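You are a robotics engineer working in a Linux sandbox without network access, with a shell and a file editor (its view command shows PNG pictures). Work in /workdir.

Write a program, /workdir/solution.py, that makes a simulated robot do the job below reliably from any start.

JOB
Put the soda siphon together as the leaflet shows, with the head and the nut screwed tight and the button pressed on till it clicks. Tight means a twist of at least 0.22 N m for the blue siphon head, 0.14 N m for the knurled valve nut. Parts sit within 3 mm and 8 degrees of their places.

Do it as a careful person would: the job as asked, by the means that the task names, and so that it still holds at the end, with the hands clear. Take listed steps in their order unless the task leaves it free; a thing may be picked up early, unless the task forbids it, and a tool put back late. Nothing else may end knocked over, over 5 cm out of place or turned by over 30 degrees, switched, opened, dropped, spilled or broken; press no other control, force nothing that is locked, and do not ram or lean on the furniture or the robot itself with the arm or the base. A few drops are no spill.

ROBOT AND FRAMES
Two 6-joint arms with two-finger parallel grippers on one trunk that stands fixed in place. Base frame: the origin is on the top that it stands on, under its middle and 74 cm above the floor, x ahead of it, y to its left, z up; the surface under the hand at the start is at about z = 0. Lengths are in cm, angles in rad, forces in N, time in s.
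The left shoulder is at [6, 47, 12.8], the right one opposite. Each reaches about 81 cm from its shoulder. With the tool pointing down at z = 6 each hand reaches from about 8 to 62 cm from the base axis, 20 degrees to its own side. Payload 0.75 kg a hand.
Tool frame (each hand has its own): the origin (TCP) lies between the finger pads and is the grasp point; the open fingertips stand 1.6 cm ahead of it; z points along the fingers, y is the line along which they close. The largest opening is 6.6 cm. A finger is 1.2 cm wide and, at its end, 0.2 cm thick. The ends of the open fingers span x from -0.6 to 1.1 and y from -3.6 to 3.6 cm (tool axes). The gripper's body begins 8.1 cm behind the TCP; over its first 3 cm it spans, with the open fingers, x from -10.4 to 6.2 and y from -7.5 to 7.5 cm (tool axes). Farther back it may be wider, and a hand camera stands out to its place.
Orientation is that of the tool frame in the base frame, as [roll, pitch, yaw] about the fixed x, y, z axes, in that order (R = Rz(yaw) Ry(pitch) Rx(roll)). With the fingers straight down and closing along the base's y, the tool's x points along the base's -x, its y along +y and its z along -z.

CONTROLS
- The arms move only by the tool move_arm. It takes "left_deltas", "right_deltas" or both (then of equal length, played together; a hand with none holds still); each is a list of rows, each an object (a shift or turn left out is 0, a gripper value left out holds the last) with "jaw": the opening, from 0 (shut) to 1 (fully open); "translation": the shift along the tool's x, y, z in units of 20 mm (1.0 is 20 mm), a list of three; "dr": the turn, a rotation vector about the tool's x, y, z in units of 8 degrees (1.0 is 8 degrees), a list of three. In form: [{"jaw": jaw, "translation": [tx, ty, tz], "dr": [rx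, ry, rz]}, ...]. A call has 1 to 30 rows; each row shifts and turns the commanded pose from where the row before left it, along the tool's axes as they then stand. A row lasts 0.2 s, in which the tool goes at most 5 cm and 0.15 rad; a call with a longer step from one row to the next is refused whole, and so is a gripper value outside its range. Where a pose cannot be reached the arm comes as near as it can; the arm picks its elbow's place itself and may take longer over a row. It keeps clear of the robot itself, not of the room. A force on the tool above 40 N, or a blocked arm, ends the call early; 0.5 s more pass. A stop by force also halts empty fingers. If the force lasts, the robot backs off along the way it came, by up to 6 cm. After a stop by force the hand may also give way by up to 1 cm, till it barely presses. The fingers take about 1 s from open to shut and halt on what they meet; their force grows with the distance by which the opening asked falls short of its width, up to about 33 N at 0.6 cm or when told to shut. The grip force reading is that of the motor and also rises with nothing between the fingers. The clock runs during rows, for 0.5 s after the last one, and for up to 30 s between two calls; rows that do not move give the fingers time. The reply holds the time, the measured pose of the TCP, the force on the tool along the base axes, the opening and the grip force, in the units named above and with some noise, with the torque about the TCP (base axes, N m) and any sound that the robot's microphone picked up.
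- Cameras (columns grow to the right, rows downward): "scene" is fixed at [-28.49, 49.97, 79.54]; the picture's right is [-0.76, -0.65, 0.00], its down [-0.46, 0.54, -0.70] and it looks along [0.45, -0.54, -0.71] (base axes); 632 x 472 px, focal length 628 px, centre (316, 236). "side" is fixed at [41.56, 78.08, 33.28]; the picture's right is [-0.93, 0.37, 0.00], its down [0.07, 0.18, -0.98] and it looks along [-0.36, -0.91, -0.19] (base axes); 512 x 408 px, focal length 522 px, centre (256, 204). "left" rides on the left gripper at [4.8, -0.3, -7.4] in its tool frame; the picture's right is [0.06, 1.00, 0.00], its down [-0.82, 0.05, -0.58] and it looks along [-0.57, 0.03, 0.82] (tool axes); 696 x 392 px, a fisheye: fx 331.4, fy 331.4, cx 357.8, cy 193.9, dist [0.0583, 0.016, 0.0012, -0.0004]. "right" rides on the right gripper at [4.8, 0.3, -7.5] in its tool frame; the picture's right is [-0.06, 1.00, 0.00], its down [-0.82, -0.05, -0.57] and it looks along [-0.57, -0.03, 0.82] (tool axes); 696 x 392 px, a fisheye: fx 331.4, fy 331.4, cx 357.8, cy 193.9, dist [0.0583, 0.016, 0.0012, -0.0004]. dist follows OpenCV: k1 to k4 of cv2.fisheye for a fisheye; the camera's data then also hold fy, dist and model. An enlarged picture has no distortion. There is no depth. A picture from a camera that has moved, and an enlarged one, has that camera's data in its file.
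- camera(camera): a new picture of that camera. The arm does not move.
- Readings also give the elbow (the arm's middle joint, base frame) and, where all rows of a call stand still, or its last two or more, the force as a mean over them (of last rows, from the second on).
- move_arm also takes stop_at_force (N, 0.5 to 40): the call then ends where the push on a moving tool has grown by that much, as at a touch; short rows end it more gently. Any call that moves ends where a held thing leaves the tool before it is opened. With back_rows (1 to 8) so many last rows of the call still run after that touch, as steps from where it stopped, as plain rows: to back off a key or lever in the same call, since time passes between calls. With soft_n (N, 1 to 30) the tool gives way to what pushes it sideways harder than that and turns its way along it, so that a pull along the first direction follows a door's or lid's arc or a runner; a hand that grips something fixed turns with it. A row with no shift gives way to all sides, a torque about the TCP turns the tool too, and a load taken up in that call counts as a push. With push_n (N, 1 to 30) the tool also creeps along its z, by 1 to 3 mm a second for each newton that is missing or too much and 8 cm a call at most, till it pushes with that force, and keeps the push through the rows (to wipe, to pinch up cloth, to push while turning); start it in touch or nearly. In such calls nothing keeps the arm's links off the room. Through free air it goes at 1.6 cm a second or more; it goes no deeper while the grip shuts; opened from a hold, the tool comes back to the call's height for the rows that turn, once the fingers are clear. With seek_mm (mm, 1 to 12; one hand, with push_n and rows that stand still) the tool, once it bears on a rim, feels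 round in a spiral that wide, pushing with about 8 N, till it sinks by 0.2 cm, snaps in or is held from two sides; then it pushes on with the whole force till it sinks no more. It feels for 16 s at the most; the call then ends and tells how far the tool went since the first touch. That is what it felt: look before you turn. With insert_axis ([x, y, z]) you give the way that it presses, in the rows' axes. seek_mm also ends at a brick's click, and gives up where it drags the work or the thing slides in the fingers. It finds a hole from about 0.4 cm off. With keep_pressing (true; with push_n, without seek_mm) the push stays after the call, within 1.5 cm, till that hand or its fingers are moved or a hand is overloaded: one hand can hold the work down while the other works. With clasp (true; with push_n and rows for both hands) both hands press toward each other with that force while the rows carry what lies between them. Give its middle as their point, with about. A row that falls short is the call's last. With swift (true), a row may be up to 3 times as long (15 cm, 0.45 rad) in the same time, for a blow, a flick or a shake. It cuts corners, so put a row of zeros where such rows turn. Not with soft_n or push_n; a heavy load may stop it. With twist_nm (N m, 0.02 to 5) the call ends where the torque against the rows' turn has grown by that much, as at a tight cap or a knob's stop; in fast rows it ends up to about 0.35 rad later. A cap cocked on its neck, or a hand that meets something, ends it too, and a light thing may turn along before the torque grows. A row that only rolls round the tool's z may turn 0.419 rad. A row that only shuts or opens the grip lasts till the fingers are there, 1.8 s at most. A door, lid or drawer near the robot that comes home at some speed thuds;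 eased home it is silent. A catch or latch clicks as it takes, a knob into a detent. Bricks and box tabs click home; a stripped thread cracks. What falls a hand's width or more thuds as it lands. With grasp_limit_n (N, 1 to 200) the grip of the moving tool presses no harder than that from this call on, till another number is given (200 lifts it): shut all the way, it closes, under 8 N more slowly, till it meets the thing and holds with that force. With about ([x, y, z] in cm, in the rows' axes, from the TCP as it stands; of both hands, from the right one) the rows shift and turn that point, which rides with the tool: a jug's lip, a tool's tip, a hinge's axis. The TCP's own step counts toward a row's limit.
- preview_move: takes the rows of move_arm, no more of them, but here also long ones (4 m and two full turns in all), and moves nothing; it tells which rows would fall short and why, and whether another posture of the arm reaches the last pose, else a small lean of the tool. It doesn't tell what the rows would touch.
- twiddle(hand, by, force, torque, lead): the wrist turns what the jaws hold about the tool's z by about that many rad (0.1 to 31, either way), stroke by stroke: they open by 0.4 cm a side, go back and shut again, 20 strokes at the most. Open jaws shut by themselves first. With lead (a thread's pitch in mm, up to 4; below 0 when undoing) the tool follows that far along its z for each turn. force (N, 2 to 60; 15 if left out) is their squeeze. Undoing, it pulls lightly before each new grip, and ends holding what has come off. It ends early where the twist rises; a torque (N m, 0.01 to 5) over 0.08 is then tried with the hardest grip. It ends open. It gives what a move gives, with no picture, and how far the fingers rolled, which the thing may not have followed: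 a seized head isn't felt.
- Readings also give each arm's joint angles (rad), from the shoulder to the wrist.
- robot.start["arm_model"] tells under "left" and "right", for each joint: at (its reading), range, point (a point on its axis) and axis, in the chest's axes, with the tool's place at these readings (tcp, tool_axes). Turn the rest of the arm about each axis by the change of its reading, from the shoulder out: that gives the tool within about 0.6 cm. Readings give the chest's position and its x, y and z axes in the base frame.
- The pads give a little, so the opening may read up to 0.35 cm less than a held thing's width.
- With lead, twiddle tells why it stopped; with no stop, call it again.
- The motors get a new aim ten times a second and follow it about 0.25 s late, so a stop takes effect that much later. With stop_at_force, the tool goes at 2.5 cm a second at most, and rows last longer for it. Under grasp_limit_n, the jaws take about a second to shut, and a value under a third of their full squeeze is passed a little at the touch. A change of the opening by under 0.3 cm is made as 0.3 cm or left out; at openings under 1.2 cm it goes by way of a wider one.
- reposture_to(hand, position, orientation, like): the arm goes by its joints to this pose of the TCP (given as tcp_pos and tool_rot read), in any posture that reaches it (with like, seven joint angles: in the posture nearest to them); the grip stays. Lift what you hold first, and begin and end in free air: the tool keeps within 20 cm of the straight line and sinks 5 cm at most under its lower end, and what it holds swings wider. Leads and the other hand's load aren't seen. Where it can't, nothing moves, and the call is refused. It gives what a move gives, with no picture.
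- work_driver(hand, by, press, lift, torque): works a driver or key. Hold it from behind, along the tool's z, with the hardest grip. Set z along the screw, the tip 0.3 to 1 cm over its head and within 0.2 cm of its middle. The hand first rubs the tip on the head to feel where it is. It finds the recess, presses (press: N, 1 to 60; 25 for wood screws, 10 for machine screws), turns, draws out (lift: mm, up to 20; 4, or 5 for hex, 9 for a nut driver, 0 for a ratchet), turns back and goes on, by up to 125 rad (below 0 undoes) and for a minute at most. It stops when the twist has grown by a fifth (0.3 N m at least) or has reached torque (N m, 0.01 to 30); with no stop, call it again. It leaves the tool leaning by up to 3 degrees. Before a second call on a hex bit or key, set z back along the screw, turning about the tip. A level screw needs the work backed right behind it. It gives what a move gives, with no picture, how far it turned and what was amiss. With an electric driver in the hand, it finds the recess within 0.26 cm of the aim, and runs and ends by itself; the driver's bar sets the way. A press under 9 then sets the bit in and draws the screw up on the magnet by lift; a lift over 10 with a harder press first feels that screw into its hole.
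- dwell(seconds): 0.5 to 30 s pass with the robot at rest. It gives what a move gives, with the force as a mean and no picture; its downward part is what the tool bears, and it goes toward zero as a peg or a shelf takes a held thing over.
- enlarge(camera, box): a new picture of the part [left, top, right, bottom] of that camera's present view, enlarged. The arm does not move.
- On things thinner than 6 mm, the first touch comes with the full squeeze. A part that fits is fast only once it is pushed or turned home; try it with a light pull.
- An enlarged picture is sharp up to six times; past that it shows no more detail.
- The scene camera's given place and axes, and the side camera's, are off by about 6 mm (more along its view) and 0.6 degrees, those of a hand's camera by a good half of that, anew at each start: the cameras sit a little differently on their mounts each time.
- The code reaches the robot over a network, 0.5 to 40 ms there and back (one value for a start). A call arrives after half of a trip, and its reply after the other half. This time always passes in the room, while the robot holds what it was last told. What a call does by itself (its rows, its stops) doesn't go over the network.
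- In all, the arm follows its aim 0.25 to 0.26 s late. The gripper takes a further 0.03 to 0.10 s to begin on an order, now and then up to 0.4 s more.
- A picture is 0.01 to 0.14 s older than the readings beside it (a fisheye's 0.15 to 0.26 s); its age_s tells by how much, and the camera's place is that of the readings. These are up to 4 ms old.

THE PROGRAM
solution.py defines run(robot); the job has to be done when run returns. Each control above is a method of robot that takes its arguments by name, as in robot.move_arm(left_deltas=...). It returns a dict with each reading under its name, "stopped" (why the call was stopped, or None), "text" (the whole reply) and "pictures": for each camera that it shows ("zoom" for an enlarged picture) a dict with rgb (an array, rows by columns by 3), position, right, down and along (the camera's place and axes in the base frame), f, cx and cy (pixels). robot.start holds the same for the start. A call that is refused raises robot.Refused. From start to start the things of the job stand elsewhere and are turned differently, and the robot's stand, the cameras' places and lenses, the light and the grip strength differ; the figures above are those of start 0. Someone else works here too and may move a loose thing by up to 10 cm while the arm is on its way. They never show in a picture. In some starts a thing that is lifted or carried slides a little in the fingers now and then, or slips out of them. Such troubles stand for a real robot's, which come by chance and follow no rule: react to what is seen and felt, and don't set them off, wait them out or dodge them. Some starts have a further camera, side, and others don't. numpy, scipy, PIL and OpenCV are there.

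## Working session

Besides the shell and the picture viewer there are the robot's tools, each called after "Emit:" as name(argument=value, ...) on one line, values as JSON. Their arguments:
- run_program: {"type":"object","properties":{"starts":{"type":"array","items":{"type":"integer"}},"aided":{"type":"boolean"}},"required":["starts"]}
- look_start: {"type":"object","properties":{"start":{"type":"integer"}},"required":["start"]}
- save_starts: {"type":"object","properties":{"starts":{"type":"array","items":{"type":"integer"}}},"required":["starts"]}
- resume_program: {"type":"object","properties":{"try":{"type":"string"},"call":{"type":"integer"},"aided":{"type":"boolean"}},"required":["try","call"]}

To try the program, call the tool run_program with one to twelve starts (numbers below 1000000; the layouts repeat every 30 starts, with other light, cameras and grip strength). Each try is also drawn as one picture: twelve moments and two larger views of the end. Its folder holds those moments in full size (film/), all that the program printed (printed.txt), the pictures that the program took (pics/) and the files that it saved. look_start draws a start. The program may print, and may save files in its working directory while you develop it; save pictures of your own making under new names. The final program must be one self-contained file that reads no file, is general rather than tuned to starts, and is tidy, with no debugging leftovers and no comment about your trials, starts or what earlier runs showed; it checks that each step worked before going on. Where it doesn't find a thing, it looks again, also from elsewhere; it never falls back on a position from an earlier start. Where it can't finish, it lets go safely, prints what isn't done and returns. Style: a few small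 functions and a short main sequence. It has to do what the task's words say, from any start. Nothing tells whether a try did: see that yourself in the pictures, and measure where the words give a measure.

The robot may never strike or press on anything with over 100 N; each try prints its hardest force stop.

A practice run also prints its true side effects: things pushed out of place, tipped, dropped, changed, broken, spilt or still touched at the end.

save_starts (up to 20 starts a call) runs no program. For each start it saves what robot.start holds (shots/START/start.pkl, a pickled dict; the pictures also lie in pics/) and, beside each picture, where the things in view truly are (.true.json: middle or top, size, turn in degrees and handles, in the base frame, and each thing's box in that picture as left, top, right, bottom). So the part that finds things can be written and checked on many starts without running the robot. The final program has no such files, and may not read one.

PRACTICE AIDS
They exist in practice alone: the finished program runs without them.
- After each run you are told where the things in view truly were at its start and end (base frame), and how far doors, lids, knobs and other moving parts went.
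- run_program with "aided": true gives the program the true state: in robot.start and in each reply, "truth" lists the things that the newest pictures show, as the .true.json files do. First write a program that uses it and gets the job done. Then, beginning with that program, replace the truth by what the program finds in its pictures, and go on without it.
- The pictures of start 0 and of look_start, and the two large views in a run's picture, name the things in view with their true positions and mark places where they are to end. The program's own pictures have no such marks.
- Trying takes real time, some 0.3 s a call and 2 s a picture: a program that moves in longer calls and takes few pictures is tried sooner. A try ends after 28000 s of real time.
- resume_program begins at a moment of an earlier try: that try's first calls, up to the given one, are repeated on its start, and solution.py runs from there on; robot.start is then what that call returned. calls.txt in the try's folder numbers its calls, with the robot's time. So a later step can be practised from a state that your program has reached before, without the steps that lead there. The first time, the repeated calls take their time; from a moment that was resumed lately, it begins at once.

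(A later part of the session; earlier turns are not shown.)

```bash
cd /workdir; wc -l src/*; cat src/08_*.py
```

```text
  158 src/01_kinematics.py
  218 src/02_arm.py
   70 src/03_view.py
   95 src/04_calibrate.py
  260 src/05_shapes.py
   87 src/06_finding.py
  140 src/07_routes.py
  546 src/08_handling.py
  284 src/09_fitting.py
   24 src/10_main.py
 1882 total
# ---------------------------------------------------------------- looking, picking up and putting down

SEATS = {"bottle": 0.0, "tube": 1.5, "seal": 17.95, "head": 16.0, "pin": 20.2, "nut": 21.4, "button": 23.87}
GRIP_HEIGHT = {"bottle": 16.2, "tube": 17.45, "seal": 0.72, "head": 1.35, "pin": 3.7, "nut": 1.1, "button": 0.95}
GRIP_WIDTH = {"bottle": 3.5, "tube": 1.2, "seal": 2.6, "head": 4.8, "pin": 0.6, "nut": 3.1, "button": 2.6}
PADS = np.array([0.0, 0.0, 1.0])  # where a part is gripped, tool frame
BLOCK_TOP = 4.0
IN_BLOCK = {"tube": 0.4, "pin": BLOCK_TOP}  # heights at which these stand in their block
LYING = {"tube": (1.51, 0.5), "seal": (1.57, 1.5), "head": (1.83, 3.1), "pin": (1.57, 0.56), "nut": (1.57, 1.56),
         "button": (1.57, 1.3)}  # tilt, and height of the underside's middle
TABLE = Plan(0.5, (-10, -42), (46, 42))
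COLOURS = {"tube": "pale", "seal": "red", "head": "blue", "pin": "brass", "nut": "pale", "button": "red"}


class Bench:
    """The two arms, and what is known of the things on the table."""

    def __init__(self, robot):
        self.arms = [Arm(robot, side) for side in SHOULDER]
        self.main, self.helper = self.arms
        self.fixtures = np.vstack([MAST, PLINTHS])
        self.parts = {}
        self.spout = None  # the way it points, once the head is on
        self.rise = 0.0  # how much higher than it should be the main hand feels the stack
        self.slack = 0.0  # by how much the things are taken to be larger
        self.misses = []  # the last grips that came to nothing: side, place, tool's axes

    def other(self, arm):
        return self.arms[1 - self.arms.index(arm)]

    def imagined(self, without=None, slack=0.0):
        """A copy to plan with, that lacks a part or takes all things to be larger."""
        trial = copy.copy(self)
        trial.parts = {name: part for name, part in self.parts.items() if name != without}
        trial.slack += slack
        return trial

    def balls(self, without=None):
        balls = [part.balls() for name, part in self.parts.items() if name != without]
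        return np.vstack([self.fixtures, *balls]) + [0, 0, 0, self.slack]

    def back_off(self, arm):
        """Takes a hand straight out from among things: up with a part in it, otherwise back along the fingers."""
        (p, R), balls = forward(arm.side, arm.goal), self.balls()
        if clearance(arm, arm.goal, balls, arm.held) < 0.3:
            ends = p + np.arange(22)[:, None] * (-R[:, 2] if arm.held is None else UP)
            gaps = [clearance(arm, inverse(arm.side, end, R), balls, arm.held) for end in ends]
            arm.line(ends[np.argmax(np.minimum(gaps, 1.0))], speed=6)

    def move(self, arm, p, R, speed):
        self.back_off(arm)
        path = route(arm, p, R, np.vstack([self.balls(), arm_balls(self.other(arm))]), speed)
        if path is None:
            raise Trouble(f"the {arm.side} arm has no clear way to {np.round(p, 1)}")
        arm.follow(path)

    def park(self, arm):
        if np.abs(arm.goal - PARK).max() > 0.01:
            self.move(arm, *forward(arm.side, PARK), 14)

    def travel(self, arm, p, R, speed=14):
        self.park(self.other(arm))
        self.move(arm, p, R, speed)
        arm.reposture(arm.aim)


def sweep(arm, aside):
    """Pictures of the table from high up, with the joints in widely different postures."""
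    views = []
    for q in SURVEY + [aside, 0, 0, 0, 0, 0]:
        arm.follow(arm.swing_path(arm.goal, q))
        arm.send([arm.aim])
        views.append(arm.look())
    arm.follow(arm.swing_path(arm.goal, PARK))
    learn_colours(arm, views)
    return views


def locate(bench, views):
    """Notes roughly where all things are; tells whether the views show them all. The pin shares a block with the
    tube, and blue right by the head is not the bottle's foot."""
    bench.parts, bench.fixtures = {}, np.vstack([MAST, PLINTHS, leaflet_balls(views)])
    for name, looks in LOOKS.items():
        places = [place for place in open_places(bench, views, name, looks, TABLE)
                  if (name != "pin" or apart(place, bench.parts["tube"].p) < 8.5)
                  and (name != "bottle" or apart(place, bench.parts["head"].p) > 8.0)]
        if not places:
            return False
        bench.parts[name] = Part(name, at_height(places[0], IN_BLOCK.get(name, 0.0)))
    bench.fixtures = np.vstack([bench.fixtures, block_balls(bench.parts["tube"].p, bench.parts["pin"].p)])
    return True


def survey(bench):
    """Calibrates both arms, finds all things roughly, and makes the arm nearer to the dip tube the main one."""
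    views = []
    for arm in bench.arms:
        arm.reposture(arm.aim)
        arm.follow(arm.swing_path(arm.goal, PARK))
    for aside in (0.0, -0.12, -0.24):
        views += [view for arm in bench.arms for view in sweep(arm, aside)]
        if calibrate(bench.arms, views) and locate(bench, views):
            bench.main = min(bench.arms, key=lambda arm: apart(SHOULDER[arm.side], bench.parts["tube"].p))
            bench.helper = bench.other(bench.main)
            bench.main.wall, bench.helper.wall = np.inf, table_end(views, bench.helper.side)
            return
    raise Trouble("the things on the table can't be made out")


def open_places(bench, views, name, looks, plan):
    """The likeliest places of a part where nothing else stands, and something bears it; the best first."""
    others = [(part.middle, part.shape.radius + SHAPES[name].radius)
              for part in bench.parts.values() if part.name != name]

    def solid(point, share):
        middles, radii = bench.fixtures[:, :3], bench.fixtures[:, 3]
        return point[2] < 0 or np.any(np.linalg.norm(middles - point, axis=1) < share * radii)

    return [place for place, likeness in likely_places(views, looks, plan, 6)
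            if likeness > 0.01 and all(apart(place, middle) > 0.8 * room for middle, room in others)
            and solid(place - UP, 1.2) and not solid(place + UP, 0.8)]


def resting_poses(part, place):
    """The ways in which a part may stand or lie at a place; the first is the usual one."""
    name, on_block = part.name, part.name in IN_BLOCK and place[2] > 3
    if on_block or name != "tube":
        yield Part(name, at_height(place, IN_BLOCK[name] if on_block else 0.0), layers=part.layers)
    if name in ("nut", "button"):
        yield Part(name, at_height(place, part.height), -UP)
    if name in LYING and not (on_block and name == "tube"):
        tilt, z = LYING[name]
        for heading in np.arange(12) * np.pi / 6:
            axis = about_z(heading) @ about_y(tilt) @ UP
            foot = place - (0.92 if name == "tube" else 0.42) * part.height * axis
            yield Part(name, at_height(foot, z + BLOCK_TOP * on_block), axis)


def toppled(part):
    return part.name == "bottle" and part.lying


def focus(part):
    """The point to enlarge round, and how widely."""
    if toppled(part):
        return part.at(11.0), 20.0
    if part.name in ("bottle", "tube"):
        return part.at(part.height - 1.5), 7.0
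    return part.middle, 2.5 + 1.3 * max(part.height, 2 * part.shape.radius)


def refit(view, part, blockers, shift=0.5, swivel=0.1):
    """Fits a part that rests somewhere near where it is thought to."""
    freedom = loose([shift, shift, 0.1], [0.03, 0.03, swivel]) if part.lying else loose([shift, shift, 0.04])
    return fit(view, part, freedom, blockers, focus(part)[0])


def confirmed(view, part, least_quality):
    """Whether a fitted part is really there, by its edges and its colour."""
    if part.quality < least_quality or part.name not in COLOURS:
        return part.quality >= least_quality
    inside = [part.at(z) + 0.7 * r * circle(part.axis, 6) for r, z in part.shape.corners if r > 0]
    tinted = np.dstack([colour(view, COLOURS[part.name]), np.ones(view.rgb.shape[:2], np.float32)])
    tint, shown = view.sample(tinted, np.array(inside)).sum(axis=(0, 1))
    return tint > 0.35 * shown


def find_spout(view, part):
    """The way the head's spout points: that in which the picture is the most like steel."""
    ways = circle(part.axis, 72)
    lines = np.array([part.spout_line(way) for way in ways])
    steel = view.sample(colour(view, "pale") * view.arm.unhidden, lines).mean(axis=1) * (lines[..., 2].min(axis=1) > 0)
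    return ways[np.argmax(ndimage.gaussian_filter1d(steel, 1.5, mode="wrap"))]


def viewpoint(bench, name, point, wanted_distance, wanted_swivel):
    """A hand and a pose from which it looks down for a part at a point, as nearly as wanted as there is room for.
    A hand with a part in it does the looking itself, and keeps that part above the point."""
    options, balls, others = [], bench.balls(), bench.balls(without=name)
    arms = [arm for arm in bench.arms if arm.held is not None] or bench.arms
    for arm, swivel, lean, distance in itertools.product(arms, np.arange(-3, 4) * 0.8, (0, -0.4, 0.4), (11, 16, 22)):
        R = pointing(bearing(point - SHOULDER[arm.side]) + swivel, lean)
        p = point - R @ [-0.2 * distance, 0, distance]
        sight = segment_distance(others[:, :3], p + R @ [4.8, 0, -7.4], point) - others[:, 3]
        hidden = (sight < 1.5) & (np.hypot(*(others[:, :2] - point[:2]).T) > 5)
        low = arm.held is not None and arm.held.moved(R, p).lowest < point[2] + 3
        if not low and not hidden.any() and clearance(arm, posture(arm.side, p, R), balls) > 2:
            effort = (abs(swivel - wanted_swivel) / 2 + abs(distance - wanted_distance) / 10 + 2 * abs(lean)
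                      + max(apart(point, SHOULDER[arm.side]) - 45, 0) / 5 + 0.5 * (arm is bench.helper))
            options.append((effort, arm, p, R))
    return min(options, key=lambda option: option[0])[1:] if options else None


def identify(bench, view, guesses):
    """The best of the guesses at a part, fitted to a view; None unless it is really there, clear of the other parts."""
    others = [part for name, part in bench.parts.items() if name != guesses[0].name]
    fits = [refit(view, guess, [Fingers(view.arm), *others], 0.7, 0.2) for guess in guesses]
    log("find", guesses[0].name, P.n, guesses[0].p, [(float(round(f.quality, 2)), float(round(f.tilt, 1))) for f in sorted(fits, key=lambda f: -f.quality)[:3]])
    best = max(fits, key=lambda part: part.quality + 0.05 * (part.tilt < 0.5))
    taken = any(np.linalg.norm(other.middle - best.middle) < 1.0 for other in others)
    return best if confirmed(view, best, 0.5 if best.lying else 0.4) and not taken else None


def candidates(bench, name, views, looks, plan, count):
    """For each of the likeliest places of a part, the ways in which it may rest there."""
    poses = [resting_poses(bench.parts[name], place) for place in open_places(bench, views, name, looks, plan)[:count]]
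    fallen = fallen_bottle(views, plan) if name == "bottle" else []
    return [[bottle] for bottle in fallen] + [list(ways) for ways in poses]


def guesses_near(bench, name, point, view):
    """Ways for a part to rest at a point, and then at the places round about that the view suggests."""
    yield list(resting_poses(bench.parts[name], point))
    for z in (BLOCK_TOP, 0.0) if name == "pin" else (0.0,):
        yield from candidates(bench, name, [view], CLOSE_LOOKS[name], Plan(0.4, point[:2] - 14, point[:2] + 14, z), 2)


def look_for(bench, name, point):
    """Looks closely at a point and round about it; returns the part as it stands or lies there, or None."""
    for wanted in ((11, 0.0), (22, 1.6), (16, -1.6)):
        standpoint = viewpoint(bench, name, point, *wanted)
        if standpoint is None:
            break
        arm = standpoint[0]
        bench.travel(*standpoint)
        wide = arm.look()
        for guesses in guesses_near(bench, name, point, wide):
            part = identify(bench, arm.zoom(*focus(guesses[0])), guesses)
            if part:
                log("found", name, part.p, part.axis, round(part.quality, 2), terr(part))
                if "head" in part.layers:
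                    bench.spout = find_spout(wide, part)
                    part.spout = bench.spout if name == "head" else None
                return part
    return None


def overview(bench):
    """New pictures of the whole table, by the empty hands, from above the highest stack."""
    views = []
    for arm, q in itertools.product(bench.arms, SURVEY):
        if arm.held is None:
            bench.travel(arm, *stance_pose(arm.side, raised(arm.side, stance(arm.side, *forward(arm.side, q)), 31)))
            views.append(arm.look())
    return views


def search_points(bench, name):
    """Where to look for a part: at its last place, and then wherever new pictures of the whole table suggest."""
    yield focus(bench.parts[name])[0]
    for guesses in candidates(bench, name, overview(bench), FALLEN_LOOKS[name], TABLE, 3):
        yield focus(guesses[0])[0]


def find(bench, name):
    """Notes where a part is now, and returns it."""
    for point in search_points(bench, name):
        part = look_for(bench, name, point)
        if part is not None:
            bench.parts[name] = part
            return part
    raise Trouble(f"the {name} is not to be found")


def grip_pose(part, heading, lean=0.0, lower=0.0):
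    """The tool's pose for taking a part, if need be that much nearer to its foot than usual."""
    R, point = pointing(heading, lean), part.at(GRIP_HEIGHT[part.name] - lower)
    dip = 0.6 * np.cos(lean) + max(0.85 * np.sin(lean), -0.6 * np.sin(lean))  # of the fingertips below that point
    z = max(point[2] + (dip - 0.6) * (part.tilt < 0.5), BLOCK_TOP * (part.lowest > 3) + dip + 0.12)
    return at_height(point, z) - R @ PADS, R


def righting_leans(part):
    """As far as the tool can lean either way at a part on the table."""
    return (-0.72, 0.92) if part.name == "head" else (-0.7, 0.85)


def standoff(part):
    """From how far back along the fingers a part is approached."""
    return 8.5 if part.name == "head" else 5.0


def lift(part):
    """How far a part is raised to get it off the table or out of its block."""
    return (15.0 if toppled(part) else 6.5 if part.name == "tube" else 3.0) * UP


def best_heading(bench, arm, part, lean, lower=0.0):
    """The heading in which the arm best takes a part at this lean; None if there is no room for any."""
    outward, balls, options = bearing(part.p - SHOULDER[arm.side]), bench.balls(without=part.name), []
    if part.lying:
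        headings = [bearing(part.axis) + turn for turn in (0, np.pi)
                    if lean not in righting_leans(part) or lean * np.cos(turn) < 0]
    else:
        headings = [heading for heading in outward + np.arange(-18, 19) * np.pi / 20
                    if part.spout is None or abs(pointing(heading)[:, 1] @ part.spout) < 0.4]
    for heading in headings:
        p, R = grip_pose(part, heading, lean, lower)
        gap = np.inf
        for shift in (0, lift(part), -standoff(part) / 2 * R[:, 2], -standoff(part) * R[:, 2]):
            if gap > 0.35:
                gap = min(gap, clearance(arm, posture(arm.side, p + shift, R, part.name == "bottle"), balls))
        missed = any(side == arm.side and apart(place, p) < 1 and np.abs(axes - R).max() < 0.25
                     for side, place, axes in bench.misses)
        if gap > 0.35 and not missed:
            options.append((min(gap, 2.5) - 0.3 * abs(wrap(heading - outward)), heading))
    return max(options)[1] if options else None


def in_hand(part, p, R):
    return part.moved(R.T, -R.T @ p)


def upright_lean(held):
    """The lean of the tool at which the part in it is upright."""
    return np.arctan2(-held.axis[0], -held.axis[2])


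def grip(arm, part, p, R):
    arm.line(p, R, speed=4)
    arm.settle(0.1, 3)
    show(arm, "at grip")
    arm.squeeze = SQ if part.name == "seal" or toppled(part) else 200
    if arm.jaws(0) > GRIP_WIDTH[part.name] + 0.45:  # fingertips that rub on the table are held back
        arm.line(arm.pose[0] + 0.12 * UP, speed=4)
        arm.jaws(0)
    if abs(arm.opening - GRIP_WIDTH[part.name]) > 0.45:
        raise Trouble(f"the fingers missed the {part.name}")
    show(arm, "gripped")
    held = in_hand(part, *arm.pose)
    arm.held = held.moved(np.eye(3), [0, -held.at(held.polar(PADS)[1])[1], 0])


def pick(bench, arm, name, heading, lean, lower=0.0):
    """Takes a part up, looking at it again on the way down."""
    part = seen = bench.parts[name]
    p, R = grip_pose(part, heading, lean, lower)
    bench.travel(arm, p - standoff(part) * R[:, 2], R)
    for last in (False, True):
        point, span = focus(seen)
        view = arm.zoom(point - lower * seen.axis, span)
        seen = refit(view, seen.moved(np.eye(3), (part.p - seen.p) * UP), [Fingers(arm)], 0.4)
        log("pick", name, P.n, arm.side, round(heading, 2), lean, seen.p, seen.p - part.p, round(seen.quality, 2), terr(seen))
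        if not confirmed(view, seen, 0.3 if name == "bottle" else 0.4):
            raise Trouble(f"the {name} is no longer where it was")
        swivel = wrap(bearing(seen.axis) - bearing(part.axis)) if part.lying else 0
        p, R = grip_pose(seen, heading + swivel, lean, lower)
        if not last:
            arm.line(p - standoff(part) / 2 * R[:, 2], R, speed=6)
            arm.send([arm.aim])
    bench.misses = bench.misses[-1:] + [(arm.side, p, R)]
    grip(arm, seen, p, R)
    bench.misses = []
    arm.load, arm.source = 5.5 if name == "bottle" else 0.0, (bench.parts.pop(name).moved(np.eye(3), seen.p - part.p), R)
    arm.line(p + lift(part), speed=4)
    show(arm, "lifted")


def let_go(arm, back):
    """Opens the hand where it is, and draws it back along the fingers."""
    arm.ease_off()
    arm.held = None
    arm.jaws(OPEN)
    p, R = arm.pose
    arm.line(p - back * R[:, 2])


def settled(part):
    """The part as it comes to rest when let go on the table."""
    if part.tilt > 0.5:
        return part
    spout = None if part.spout is None else unit(part.spout * [1, 1, 0])
    return Part(part.name, at_height(part.p, IN_BLOCK.get(part.name, 0.0)), UP, part.layers, spout)


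def put(bench, arm, p, R):
    held = arm.held
    bench.travel(arm, p + lift(held), R, speed=10)
    arm.line(p + 0.5 * UP, speed=4)
    arm.load = 0.0
    arm.press(7, p[2] - 0.1)
    show(arm, "put")
    bench.parts[held.name] = settled(arm.carried)
    let_go(arm, standoff(held))


def put_back(bench, arm):
    part, R = arm.source
    put(bench, arm, part.p - R @ arm.held.p, R)


def holds(part):
    """The ways to take a part to move it: the tool's lean and, for a fallen tube, how far down its shaft."""
    if part.tilt < 0.5 or toppled(part):
        return [(lean,) for lean in (0, 0.3, -0.3, 0.55, -0.55)]
    leans = righting_leans(part) + ((0, 0.35, -0.35, 0.65, -0.65) if part.lying else ())
    return [(lean,) for lean in leans] + [(0, 8.0), (0, 15.5)] * (part.name == "tube")


def fitting_holds(part):
    """The ways to take a part to fit it. The parts from the block are not stood up on the table first."""
    if part.tilt < 0.5:
        return [(0,)]
    return [righting_leans(part)[1:]] if part.name in IN_BLOCK else []


def takeable(bench, part, arms, ways):
    return any(best_heading(bench, arm, part, *hold) is not None for hold in ways for arm in arms)


def accessible(bench, part):
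    """Whether some hand gets at a part; a part that stands in the block is left to the main hand."""
    if part.name in IN_BLOCK and not part.lying:
        return takeable(bench, part, [bench.main], fitting_holds(part))
    return takeable(bench, part, bench.arms, holds(part))


def within_reach(bench, bottle):
    """Whether the bottle stands where the main hand can work and turn over it."""
    farthest, reach = 41 if "tube" in bottle.layers else 35, apart(bottle.p, SHOULDER[bench.main.side])
    return not bottle.lying and 25 < reach < farthest and apart(bottle.p, (-3, 0)) > 16.5


def ready(bench, part):
    """Whether the main arm can take a part to fit it. The bottle has to be within reach instead,
    and to leave room for each other part to be taken when its turn comes."""
    if part.name != "bottle":
        return takeable(bench, part, [bench.main], fitting_holds(part))
    if not within_reach(bench, part):
        return False
    trial = bench.imagined()
    stack = trial.parts["bottle"] = Part("bottle", part.p, layers=part.layers)
    for name in [name for name in SEATS if name in trial.parts][1:]:
        if not accessible(trial, trial.parts[name]) and accessible(trial.imagined(without="bottle"), trial.parts[name]):
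            return False
        stack.layers[trial.parts.pop(name).name] = SEATS[name]
    return True


def unreadiness(bench, part):
    """0 for a part that is ready, or can be stood up, with room to spare; 0.4 if just so; otherwise 1."""
    rightable = part.lying and part.name not in IN_BLOCK
    for slack, grade in ((1.0, 0.0), (0.25, 0.4)):
        trial = bench.imagined(slack=slack)
        if ready(trial, part) or rightable and takeable(trial, part, bench.arms, holds(part)[:2]):
            return grade
    return 1.0


def spot_faults(bench, part, spots):
    """How ill each spot suits a part: by crowding, by lying off the main arm's best range, and by being far."""
    balls = bench.balls(without=part.name)
    balls = balls[balls[:, 2] - balls[:, 3] < 6]
    room = (np.linalg.norm(spots[:, None, :2] - balls[:, :2], axis=-1) - balls[:, 3]).min(axis=1)
    reach, way, middle = (np.linalg.norm((spots - point)[:, :2], axis=1)
                          for point in (SHOULDER[bench.main.side], part.p, [17, 0, 0]))
    if part.name == "bottle":
        faults = np.maximum(11 - room, 0) + np.maximum(np.abs(reach - 31) - 3, 0) + 0.6 * np.maximum(19 - middle, 0)
        return faults + 0.05 * way + 100 * (room < 6.3)
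    needed = 6.5 if part.name == "head" else 4.0
    return np.maximum(needed + 3 - room, 0) + np.maximum(np.abs(reach - 38) - 10, 0) + 0.2 * way + 100 * (room < needed)


def setting_poses(bench, arm, held, spot, lean):
    """The poses in which the arm has room to set what it holds down on a spot, at this lean."""
    balls, long = bench.balls(without=held.name), held if held.name == "tube" else None
    for swivel in sorted(np.arange(-5, 6) * 0.5, key=abs):
        R = pointing(bearing(spot - SHOULDER[arm.side]) + swivel, lean)
        turned = held.moved(R, 0)
        p = at_height(spot - turned.middle, -turned.lowest)
        if all(clearance(arm, posture(arm.side, p + shift, R, held.name == "bottle"), balls, long) > 1
               for shift in (0, 3 * UP, -standoff(held) * R[:, 2])):
            yield p, R


def passable(bench, arm, held, start, end):
    """Whether there is a way to carry a part from one pose to just over another."""
    trial = copy.copy(arm)
    trial.held, trial.goal = held, inverse(arm.side, *start)
    return route(trial, end[0] + lift(held), end[1], bench.balls(without=held.name), 14) is not None


def best_move(bench, part):
    """The best way to set a part down so that it is ready, or nearer to being so: the arm, its grip and last pose.
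    Where no hand has room to take the part, it cuts that fine."""
    cramped = bench.imagined(slack=0.0 if accessible(bench, part) else -0.7)
    spots = Plan(1.5, (2, -36), (28, 37)).grid.reshape(-1, 3)
    faults, best, tested = spot_faults(bench, part, spots), (np.inf,), {}
    for hold, arm in itertools.product(holds(part), bench.arms):
        heading, lean = best_heading(cramped, arm, part, *hold), hold[0]
        if heading is None:
            continue
        pose = grip_pose(part, heading, *hold)
        held, gap = in_hand(part, *pose), clearance(arm, posture(arm.side, *pose), bench.balls(without=part.name))
        end_lean = np.clip(upright_lean(held), *righting_leans(part))
        lying = abs(end_lean - upright_lean(held)) > 0.25 or part.name in IN_BLOCK
        reach = np.linalg.norm((spots - SHOULDER[arm.side])[:, :2], axis=1)
        costs = faults + np.maximum(reach - 47, 0) + 3 * abs(lean) + 6 * max(1.2 - gap, 0) + 40 * lying
        for k in np.argsort(costs)[:150]:
            if costs[k] >= best[0]:
                break
            poses = setting_poses(bench, arm, held, spots[k], lean if lying and part.lying else end_lean)
            for p, R in itertools.islice(poses, 1 + 10 * lying):
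                if lying or (k, lying) not in tested:
                    tested[k, lying] = unreadiness(bench, settled(held.moved(R, p)))
                cost = costs[k] + tested[k, lying] * (20 + 20 * (apart(spots[k], part.middle) < 5))
                if cost < best[0] and passable(bench, arm, held, (pose[0] + lift(part), pose[1]), (p, R)):
                    best = cost, arm, (heading, *hold), (p, R)
    if len(best) == 1:
        raise Trouble(f"neither arm has room to move the {part.name}")
    return best[1:]


def shift(bench, part):
    """Moves a part to a better place or, where no hand gets at it, what is in the way."""
    if not accessible(bench, part):
        obstacles = [other for name, other in bench.parts.items()
                     if other is not part and name not in IN_BLOCK and "head" not in list(other.layers)[1:]
                     and accessible(bench.imagined(without=name), part) and accessible(bench, other)]
        if obstacles:
            part = find(bench, obstacles[-1].name)
    arm, hold, pose = best_move(bench, part)
    log("move", part.name, arm.side, hold, pose[0], stance(arm.side, *pose))
    pick(bench, arm, part.name, *hold)
    put(bench, arm, *pose)


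def bring(bench, name):
    """Finds a part, and moves it till it stands ready for the main arm."""
    for attempt in range(5):
        part = find(bench, name)
        if name != "bottle":
            done = ready(bench, part)
        else:
            done = within_reach(bench, part) if attempt else unreadiness(bench, part) == 0
        if done:
            return part
        shift(bench, part)
    raise Trouble(f"the {name} can't be brought to the main arm")


def fetch(bench, name):
    part = bring(bench, name)
    hold = fitting_holds(part)[0]
    pick(bench, bench.main, name, best_heading(bench, bench.main, part, *hold), *hold)
```

```bash
cd /workdir; cat src/09_*.py src/10_*.py; cut -c1-260 runs/039_start78/out.txt | sed -n 8,60p
```

```text
# ---------------------------------------------------------------- fitting the parts onto the bottle

SIGHT_OFFSETS = {"tube": (0.0, 1.5), "head": (2.9, 3.0), "pin": (1.8, 2.5)}  # how far short of and above the stack
LEANING_OFFSETS = {"tube": (-7.0, 1.5), "pin": (3.5, 2.0)}  # the same for a part that was picked up lying
ENTERED = {"tube": 1.85, "seal": 19.0, "head": 17.2, "pin": 20.55, "nut": 22.25, "button": 24.8}  # once lower than this
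RESTS = dict(SEATS, seal=18.5, head=16.9, nut=21.87, button=24.0)  # before a part is screwed or pressed home
THREADS = {"head": (0.3, 0.22), "nut": (0.15, 0.14)}  # pitch, and twist in N m
TAMPING = {"tube": (16.4, 1.8, (8, 16)), "seal": (0.9, 1.8, (16, 22, 28)), "head": (6.6, 1.6, (6,)),
           "nut": (1.7, 1.4, (6,)), "button": (1.65, 0.8, (14, 20, 25, 29))}  # height of the face, opening, forces
TIPS = np.array([0.2, 0.0, 1.6])


def carrying_pose(held, point, heading):
    """The tool's pose that has the part in it upright, with the middle of its underside at a point."""
    R = pointing(heading, upright_lean(held))
    return point - R @ held.p, R


def measure_stack(bench, blockers):
    """Notes where the top of the stack is, as the main hand sees it from close by."""
    stack = bench.parts["bottle"]
    seen = refit(bench.main.zoom(*focus(stack)), stack, blockers)
    log("stack", P.n, seen.p, seen.p - stack.p, round(seen.quality, 2), terr(seen), [(k, round(v, 2), P.truth[k]["foot_top_z"][0], P.truth[k]["tilt"]) for k, v in list(stack.layers.items())[-1:]], P.truth["bottle"]["yaw"])
    if seen.quality < 0.3:
        find(bench, "bottle")
        raise Trouble("the bottle has been moved")
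    stack.p = at_height(seen.p, bench.rise)


def leaning(held):
    return abs(upright_lean(held)) > 0.35


def sighting_pose(held, stack, heading):
    """Near the top of the stack, to one side so that the part and the fingers don't hide it from the camera."""
    short, above = (LEANING_OFFSETS if leaning(held) else SIGHT_OFFSETS).get(held.name, (2.8, 3.0))
    return carrying_pose(held, stack.top + above * UP - short * pointing(heading)[:, 0], heading)


def fitting_heading(bench):
    """The heading in which the main hand sets its part on; a screw part starts with the wrist wound back."""
    arm, stack, held = bench.main, bench.parts["bottle"], bench.main.held
    for swivel in (2.7, 2.4, 2.1, 1.8, 1.5) * (held.name in THREADS) + (0.4, 0.9, -0.9, 1.4, -1.4, 1.9, -1.9, 2.4, -2.4):
        heading = bearing(stack.p - SHOULDER[arm.side]) + swivel
        poses = [carrying_pose(held, point, heading) for point in (stack.top + UP, stack.at(SEATS[held.name]))]
        if all(clearance(arm, posture(arm.side, *pose), bench.balls(without="bottle")) > 0.5
               for pose in (sighting_pose(held, stack, heading), *poses)):
            return heading
    raise Trouble(f"the main arm can't hold the {held.name} over the bottle")


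def measure_held(arm):
    """Notes how the part lies in the hand; it may have slid there."""
    (p, R), part, fingers = arm.pose, arm.carried, Fingers(arm)
    view = arm.zoom(part.middle, 3 + part.height * 0.7 + part.shape.radius)
    if part.name == "seal":
        fingers.opening = 2 * part.shape.radius - 0.15
        view.unsquash(p, R[:, 1], arm.opening / fingers.opening)
    swing = 0.04 if part.name in IN_BLOCK else 0.015
    steady, slid = (fit(view, part, loose(shift, tilt, R), [fingers], p + R @ PADS)
                    for shift, tilt in (([0.2, 0.08, 0.12], [0.015, swing, 0]), ([0.4, 0.08, 0.5], [0.03, 0.2, 0])))
    part = slid if slid.quality > max(steady.quality + 0.12, 0.52) else steady
    log("held", part.name, P.n, in_hand(part, p, R).p, in_hand(part, p, R).axis, "was", arm.held.p, arm.held.axis, round(steady.quality, 2), round(slid.quality, 2), terr(part))
    if part.quality < 0.4:
        raise Trouble(f"the {part.name} is not to be seen in the hand")
    arm.held = in_hand(part, p, R)


def sight(bench, heading):
    """Brings the part in the main hand near the top of the stack, and measures both from that one standpoint."""
    arm = bench.main
    bench.travel(arm, *sighting_pose(arm.held, bench.parts["bottle"], heading), speed=10)
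    measure_held(arm)
    measure_stack(bench, [Fingers(arm), arm.carried])


def carried_level(bench):
    """How high over the bottle's foot the main hand has its part."""
    return bench.main.carried.p[2] - bench.rise


def twist(arm, angle, push):
    """Turns the part in the hand clockwise about its axis, along its thread, while pushing on it with this force."""
    (p, R), path = forward(arm.side, arm.goal), [arm.goal]
    p = at_height(p, arm.pose[0][2])
    pivot = p + R @ (arm.held.p * [1, 0, 1])
    pitch = THREADS[arm.held.name][0] if arm.held.name in THREADS else 0.0
    for a in np.linspace(0, angle, int(angle / 0.14) + 2)[1:]:
        T = about_z(-a)
        path.append(inverse(arm.side, pivot + T @ (p - pivot) - pitch * a / (2 * np.pi) * UP, T @ R, path[-1]))
    arm.bear_down(push, path[1:])
    log(f"[{P.n}] twist {angle:.2f} {arm.carried.p} j5 {arm.q[5]:.2f} tilt {np.degrees(np.arccos(-arm.pose[1][2, 2])):.1f} push {push} F {arm.reply[arm.side + '_force']} M {arm.torque:.2f} lag {10.4 * HANDED[arm.side] * (arm.goal[5] - arm.q[5]):.2f} o {arm.opening}")


def lower(bench, point, heading):
    """Lowers the part in the main hand from over a point, with a twist where it catches; tells whether it went in."""
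    arm, name = bench.main, bench.main.held.name
    push = 6 if name == "seal" else 8

    def bears(level):
        return arm.press(push, carrying_pose(arm.held, at_height(point, level), heading)[0][2])

    arm.line(*carrying_pose(arm.held, point + 0.6 * UP, heading), speed=4)
    arm.settle(0.06, 4)
    show(arm, "above")
    if name == "tube" and not bears(point[2] - 1.0):
        arm.line(*carrying_pose(arm.held, at_height(point, SEATS[name] + 1.0), heading), speed=5)
    for angle in [0] if leaning(arm.held) else [0.4, 0.4, 0]:
        if not bears(SEATS[name] - 0.8):
            raise Trouble(f"the {name} finds nothing under it")
        log("bears at %.2f" % arm.carried.p[2], P.truth[name]["foot_top_z"], P.truth[name]["tilt"], T(name) - T("bottle"))
        if carried_level(bench) < ENTERED[name]:
            return True
        if angle:
            twist(arm, angle, 7)
    return False


def mate(bench):
    """Sets the part in the main hand into or onto the stack, and tries a little to the side if it catches. The seal
    is not lifted again: it clings to the tube and would pull that out."""
    arm, stack, name = bench.main, bench.parts["bottle"], bench.main.held.name
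    heading, ways = fitting_heading(bench), circle(UP, 8)
    for offset in (0 * UP, *0.15 * ways[[0, 4, 2, 6]], *0.27 * ways[[1, 5, 3, 7]]):
        sight(bench, heading)
        point = stack.top + offset
        if name == "seal":
            stack.layers[name] = RESTS[name]
        if lower(bench, point, heading) or name == "seal":
            stack.layers[name] = carried_level(bench) if name == "seal" else RESTS[name]
            if name in THREADS:
                stroke(bench, name, [])
            return unhand(bench)
        arm.ease_off()
    raise Trouble(f"the {name} does not go on")


def unhand(bench):
    """Lets go of the part on the stack, and notes where that has left the stack and the spout."""
    arm, stack = bench.main, bench.parts["bottle"]
    stack.p = at_height(arm.carried.p, bench.rise)
    if arm.held.name == "head":
        bench.spout = unit(arm.carried.spout * [1, 1, 0])
    let_go(arm, stack.height + 4 - arm.pose[0][2])


def look_down(bench, heading):
    """Brings the empty main hand over the stack, and measures where the stack stands."""
    arm, stack = bench.main, bench.parts["bottle"]
    name = list(stack.layers)[-1]
    top = Part(name, stack.at(stack.layers[name]))
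    p, R = grip_pose(top, heading)
    bench.travel(arm, at_height(p, max(p[2] + 5, stack.height + 3)), R)
    measure_stack(bench, [Fingers(arm)])


def stroke(bench, name, twists):
    """Screws the part in the main hand on as far as the wrist turns; tells whether it is tight. Near the end, an
    ever firmer push keeps the bottle from turning along. `twists` gathers the readings of all strokes."""
    arm, layers, (pitch, tight) = bench.main, bench.parts["bottle"].layers, THREADS[name]
    arm.ease_off()
    while (room := 2.85 - HANDED[arm.side] * arm.goal[5]) > 0.1 and carried_level(bench) > layers[name] - 0.55:
        drag = np.median([0.08] + [reading for reading in twists if reading < 0.15])
        hard = sum(reading > drag + 0.1 for reading in twists)
        free = layers[name] - SEATS[name] > 0.5 * pitch
        angle = min(room, 1.25 if free else 0.2 if twists and twists[-1] > drag + 0.1 else 0.4)
        twist(arm, angle, 8 if free else min(3 + 50 * tight + 1.5 * hard, 21))
        layers[name] = max(layers[name] - pitch * angle / (2 * np.pi), SEATS[name])
        twists.append(arm.torque)
        if arm.torque - drag > tight + 0.07 and not free:
            return True
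    return False


def tighten(bench, name):
    """Grips a screw part anew and turns it, till it is tight."""
    arm, stack, twists = bench.main, bench.parts["bottle"], []
    for _ in range(8):
        headings = bearing(stack.p - SHOULDER[arm.side]) + np.arange(2.75, 0, -0.1)
        heading = next(h for h in headings if name != "head" or abs(pointing(h)[:, 1] @ bench.spout) < 0.45)
        look_down(bench, heading)
        part = Part(name, stack.at(stack.layers[name]), spout=bench.spout if name == "head" else None)
        grip(arm, part, *grip_pose(part, heading))
        tight = stroke(bench, name, twists)
        unhand(bench)
        if tight:
            stack.layers[name] = SEATS[name]
            return
    raise Trouble(f"the {name} does not get tight")


def tamp(bench, name):
    """Presses on the top part with the fingertips, and checks by their height, and the button's click, that it is
    home. The height at which they feel it is the reference for the next part."""
    arm, stack, (face, width, forces) = bench.main, bench.parts["bottle"], TAMPING[name]
    heading, tolerance = bearing(stack.p - SHOULDER[arm.side]) + 0.4, 0.45 if name == "tube" else 0.25
    look_down(bench, heading)
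    R, level = pointing(heading), stack.at(SEATS[name] + face)[2] + TIPS[2]
    arm.line(stack.at(stack.layers[name] + face + 1.4) - R @ TIPS, R, width=width)
    arm.settle(0.08, 3)
    touches = arm.press(7, level - 0.6)
    for force in forces:
        if touches:
            arm.shove(force)
        proud = arm.pose[0][2] - level
        home = abs(proud) < tolerance and (name != "button" or "snap" in arm.heard)
        log("tamp", name, "miss %.2f" % proud, P.truth[name]["foot_top_z"], P.truth[name]["tilt"], T(name) - T("bottle"), "rise %.2f" % bench.rise)
        if home:
            break
    arm.ease_off()
    arm.line(arm.pose[0] + 3.5 * UP)
    arm.jaws(OPEN)
    if proud < -0.5 and name not in THREADS:
        bench.parts[name] = Part(name, at_height(stack.p, 0))
        del stack.layers[name]
    if not home:
        raise Trouble(f"the {name} is not home")
    stack.layers[name] = SEATS[name]
    bench.rise += proud * (1.0 if name == "tube" else 0.5)


def install(bench, name):
    """Does a step of the leaflet. The first is to stand the bottle within easy reach."""
    if name == "bottle":
        if not bench.parts["head"].quality:
            find(bench, "head")
        bring(bench, name)
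    if name not in bench.parts["bottle"].layers:
        if bench.main.held is None:
            fetch(bench, name)
        checkpoint(bench, name + "_held")
        bench.main.heard = ""
        mate(bench)
        checkpoint(bench, name + "_on")
    if name in THREADS:
        tighten(bench, name)
    if name in TAMPING:
        tamp(bench, name)


def free(bench, arm):
    """Empties a hand: notes where a part was lost, leaves one on the stack, or puts it back."""
    stack = bench.parts.get("bottle")
    if arm.held is not None and arm.jaws(0) < 0.25:
        lost, arm.held = arm.carried, None
        if stack is not None and apart(lost.p, stack.p) < 0.4 and lost.p[2] < stack.height + 1:
            stack.layers.setdefault(lost.name, RESTS[lost.name])
        else:
            bench.parts[lost.name] = settled(lost)
    if arm.held is None:
        if arm.opening < OPEN - 0.3:
            let_go(arm, 0.0)
    elif stack is not None and arm.held.name in stack.layers:
        unhand(bench)
    else:
        put_back(bench, arm)


def recover(bench):
    """Frees the hands after a mishap; a part from the block is kept while it can still be fitted."""
    for arm in bench.arms:
        keep = arm is bench.main and arm.held is not None and arm.held.name in IN_BLOCK and arm.opening > 0.25
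        if not keep or not within_reach(bench, bench.parts["bottle"]):
            free(bench, arm)
    stack = bench.parts["bottle"]
    if "head" not in stack.layers and not within_reach(bench, stack):
        bring(bench, "bottle")


def persist(bench, name):
    """Fits a part, and tries again after a mishap; tells whether that worked."""
    for attempt in range(8):
        try:
            if attempt:
                recover(bench)
            checkpoint(bench, name + str(attempt))
            install(bench, name)
            return True
        except Trouble as trouble:
            print(trouble)
            log("TROUBLE", P.n, trouble, {k: (v["centre"], v["tilt"]) for k, v in P.truth.items()})
    return False




# ---------------------------------------------------------------- the job

def stand_down(bench):
    """Sets down what a hand still holds, and takes both hands away."""
    for arm in bench.arms:
        try:
            free(bench, arm)
            bench.park(arm)
        except Trouble as trouble:
            print(trouble)


def run(robot):
    bench, undone = Bench(robot), list(SEATS)
    try:
        survey(bench)
        while undone and persist(bench, undone[0]):
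            del undone[0]
    except Trouble as trouble:
        print(trouble)
    stand_down(bench)
    print("Not done: " + ", ".join(undone) if undone else "The siphon is put together.")
[78] gripped p [ 15.62 -33.98  17.21] e [0.01 0.03 0.02] er [0.06 0.13 0.26] lag [  6   4 -12  -5   3  10] F [-5.5, -4.2, -1.2] M [0.42, -0.33, -0.01] o 3.23 25.3
[79] lifted p [ 15.56 -33.99  20.33] e [-0.05  0.02  0.13] er [-0.11 -0.3   0.24] lag [ -6 -17 -19   2   1  -2] F [2.7, 2.2, -12.9] M [0.43, -0.21, 0.0] o 3.23 25.1
before drop {'name': 'steel siphon bottle', 'centre': [15.3, -14.6, 13.5], 'size': [9.6, 9.4, 17.5], 'yaw': -46.0, 'tilt': 17, 'foot_top_z': [3.4, 23.7]}
after drop {'name': 'steel siphon bottle', 'centre': [19.4, -29.0, 4.6], 'size': [9.6, 9.4, 17.5], 'yaw': 9.0, 'tilt': 91, 'foot_top_z': [-1.5, 10.7]}
CHECKPOINT bottle1 call 85 t 175.8
find bottle 89 [ 14. -12.   0.] [(0.1, 0.0)]
fallen [  0. -26.   0.] 0.0 [-0.86  0.51  0.  ]
find bottle 90 [ 0.4 -8.   0. ] [(0.23, 0.0)]
find bottle 91 [26.   1.6  0. ] [(0.09, 0.0)]
find bottle 95 [ 14. -12.   0.] [(0.07, 0.0)]
fallen [  0.  -11.6   0. ] 0.0014270221687723535 [0.51 0.86 0.  ]
find bottle 96 [ 4.8 -5.2  0. ] [(0.2, 0.0)]
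find bottle 97 [ 6.4 -8.4  0. ] [(0.18, 0.0)]
find bottle 101 [ 14. -12.   0.] [(0.1, 0.0)]
fallen [ 11.6 -26.    0. ] 0.014675508845721504 [-0.95 -0.33  0.  ]
find bottle 102 [ 16.  -20.8   0. ] [(0.23, 0.0)]
find bottle 103 [ 12.4 -20.4   0. ] [(0.23, 0.0)]
fallen [ 20. -29.   0.] 0.6703596250448572 [ 0.16 -0.99  0.  ]
find bottle 159 [ 20.35 -31.22   0.  ] [(0.17, 0.0)]
fallen [ 20.35 -29.62   0.  ] 0.14430277876857256 [ 0.16 -0.99  0.  ]
find bottle 160 [ 18.98 -20.98   4.8 ] [(0.84, 1.6)]
found bottle [ 18.59 -20.19   4.67] [ 0.12 -0.99  0.  ] 0.84 terr [0.24 0.12 0.07] tilt 91
CHECKPOINT found call 160 t 289.2
pick bottle 163 right 1.69 0 [ 18.54 -20.22   4.67] [-0.05 -0.03 -0.  ] 0.85 terr [0.2  0.1  0.01] tilt 91
pick bottle 166 right 1.69 0 [ 18.56 -20.24   4.7 ] [-0.04 -0.05  0.03] 0.85 terr [0.22 0.08 0.01] tilt 91
[167] at grip p [ 20.53 -36.29   5.48] e [ 0.    0.02 -0.06] er [-0.26  0.17 -0.22] lag [ -6  -2   4   5  -6 -12] F [-1.3, 0.9, 7.3] M [-0.28, 0.35, -0.05] o 6.6 0.0
[168] gripped p [ 20.41 -36.37   5.3 ] e [-0.12 -0.06 -0.24] er [-0.26  0.17 -0.22] lag [ -7  -2  -4   5   1 -12] F [2.5, 2.2, 4.5] M [-0.14, 0.18, 0.03] o 3.27 7.0
[169] lifted p [ 20.58 -36.29  20.75] e [0.06 0.03 0.21] er [ 0.05  0.09 -0.08] lag [ -1 -23 -14   1  -2  -2] F [1.9, 3.6, -13.4] M [0.19, -0.32, -0.03] o 3.23 6.9
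SQ 8 (0,) {'name': 'steel siphon bottle', 'centre': [20.3, -36.1, 10.9], 'size': [9.6, 9.4, 17.5], 'yaw': -61.0, 'tilt': 2, 'foot_top_z': [2.0, 19.9]} pads [ 20.58 -36.29  19.75]
later {'name': 'steel siphon bottle', 'centre': [20.3, -36.3, 11.0], 'size': [9.6, 9.4, 17.5], 'yaw': -61.0, 'tilt': 0, 'foot_top_z': [2.2, 19.8]}
CHECKPOINT hanging call 172 t 311.6
[174] press 7 z 20.39 e [-0.05 -0.09 -0.04] push -1 F [6.3, 2.7, 2.6]
[175] press 7 z 19.94 e [-0.12 -0.04 -0.13] push -3 F [-1.6, 0.1, -0.3]
[176] press 7 z 19.43 e [-0.1  -0.11 -0.25] push -5 F [-0.9, 1.3, 1.3]
[177] press 7 z 19.07 e [-0.2  -0.02 -0.2 ] push -4 F [9.4, 5.2, 1.7]
[178] press 7 z 18.77 e [-0.19  0.02 -0.1 ] push -2 F [6.1, 5.2, 1.0]
[179] press 7 z 18.51 e [-0.09 -0.08  0.04] push 1 F [-3.0, -3.2, 11.2]
[180] press 7 z 18.29 e [-0.16 -0.04  0.1 ] push 2 F [0.4, -1.6, 11.4]
[181] press 7 z 18.07 e [-0.14 -0.04  0.1 ] push 2 F [-1.0, -0.7, 12.2]
[182] press 7 z 17.91 e [-0.18  0.01  0.16] push 3 F [-5.2, -1.0, 12.3]
[183] press 7 z 17.76 e [-0.14 -0.    0.17] push 4 F [-7.1, -2.0, 12.1]
[184] press 7 z 17.60 e [-0.17  0.    0.16] push 3 F [-4.1, -2.7, 13.0]
[185] press 7 z 17.39 e [-0.16  0.02  0.11] push 2 F [-3.1, -0.3, 13.6]
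[186] press 7 z 17.22 e [-0.16  0.02  0.15] push 3 F [-4.2, -0.5, 13.4]
[187] press 7 z 17.08 e [-0.16  0.01  0.18] push 4 F [-4.8, 0.7, 19.6]
[188] press 7 z 17.08 e [-0.16  0.01  0.32] push 7 F [-4.9, 0.6, 26.9]
down {'name': 'steel siphon bottle', 'centre': [20.1, -36.4, 8.8], 'size': [9.6, 9.4, 17.5], 'yaw': -61.0, 'tilt': 0, 'foot_top_z': [0.0, 17.5]} [ 20.36 -36.31  17.08]
end {'name': 'steel siphon bottle', 'centre': [20.1, -36.4, 8.8], 'size': [9.6, 9.4, 17.5], 'yaw': -61.0, 'tilt': 0, 'foot_top_z': [0.0, 17.5]}
wall 379 s cpu 54 s
```

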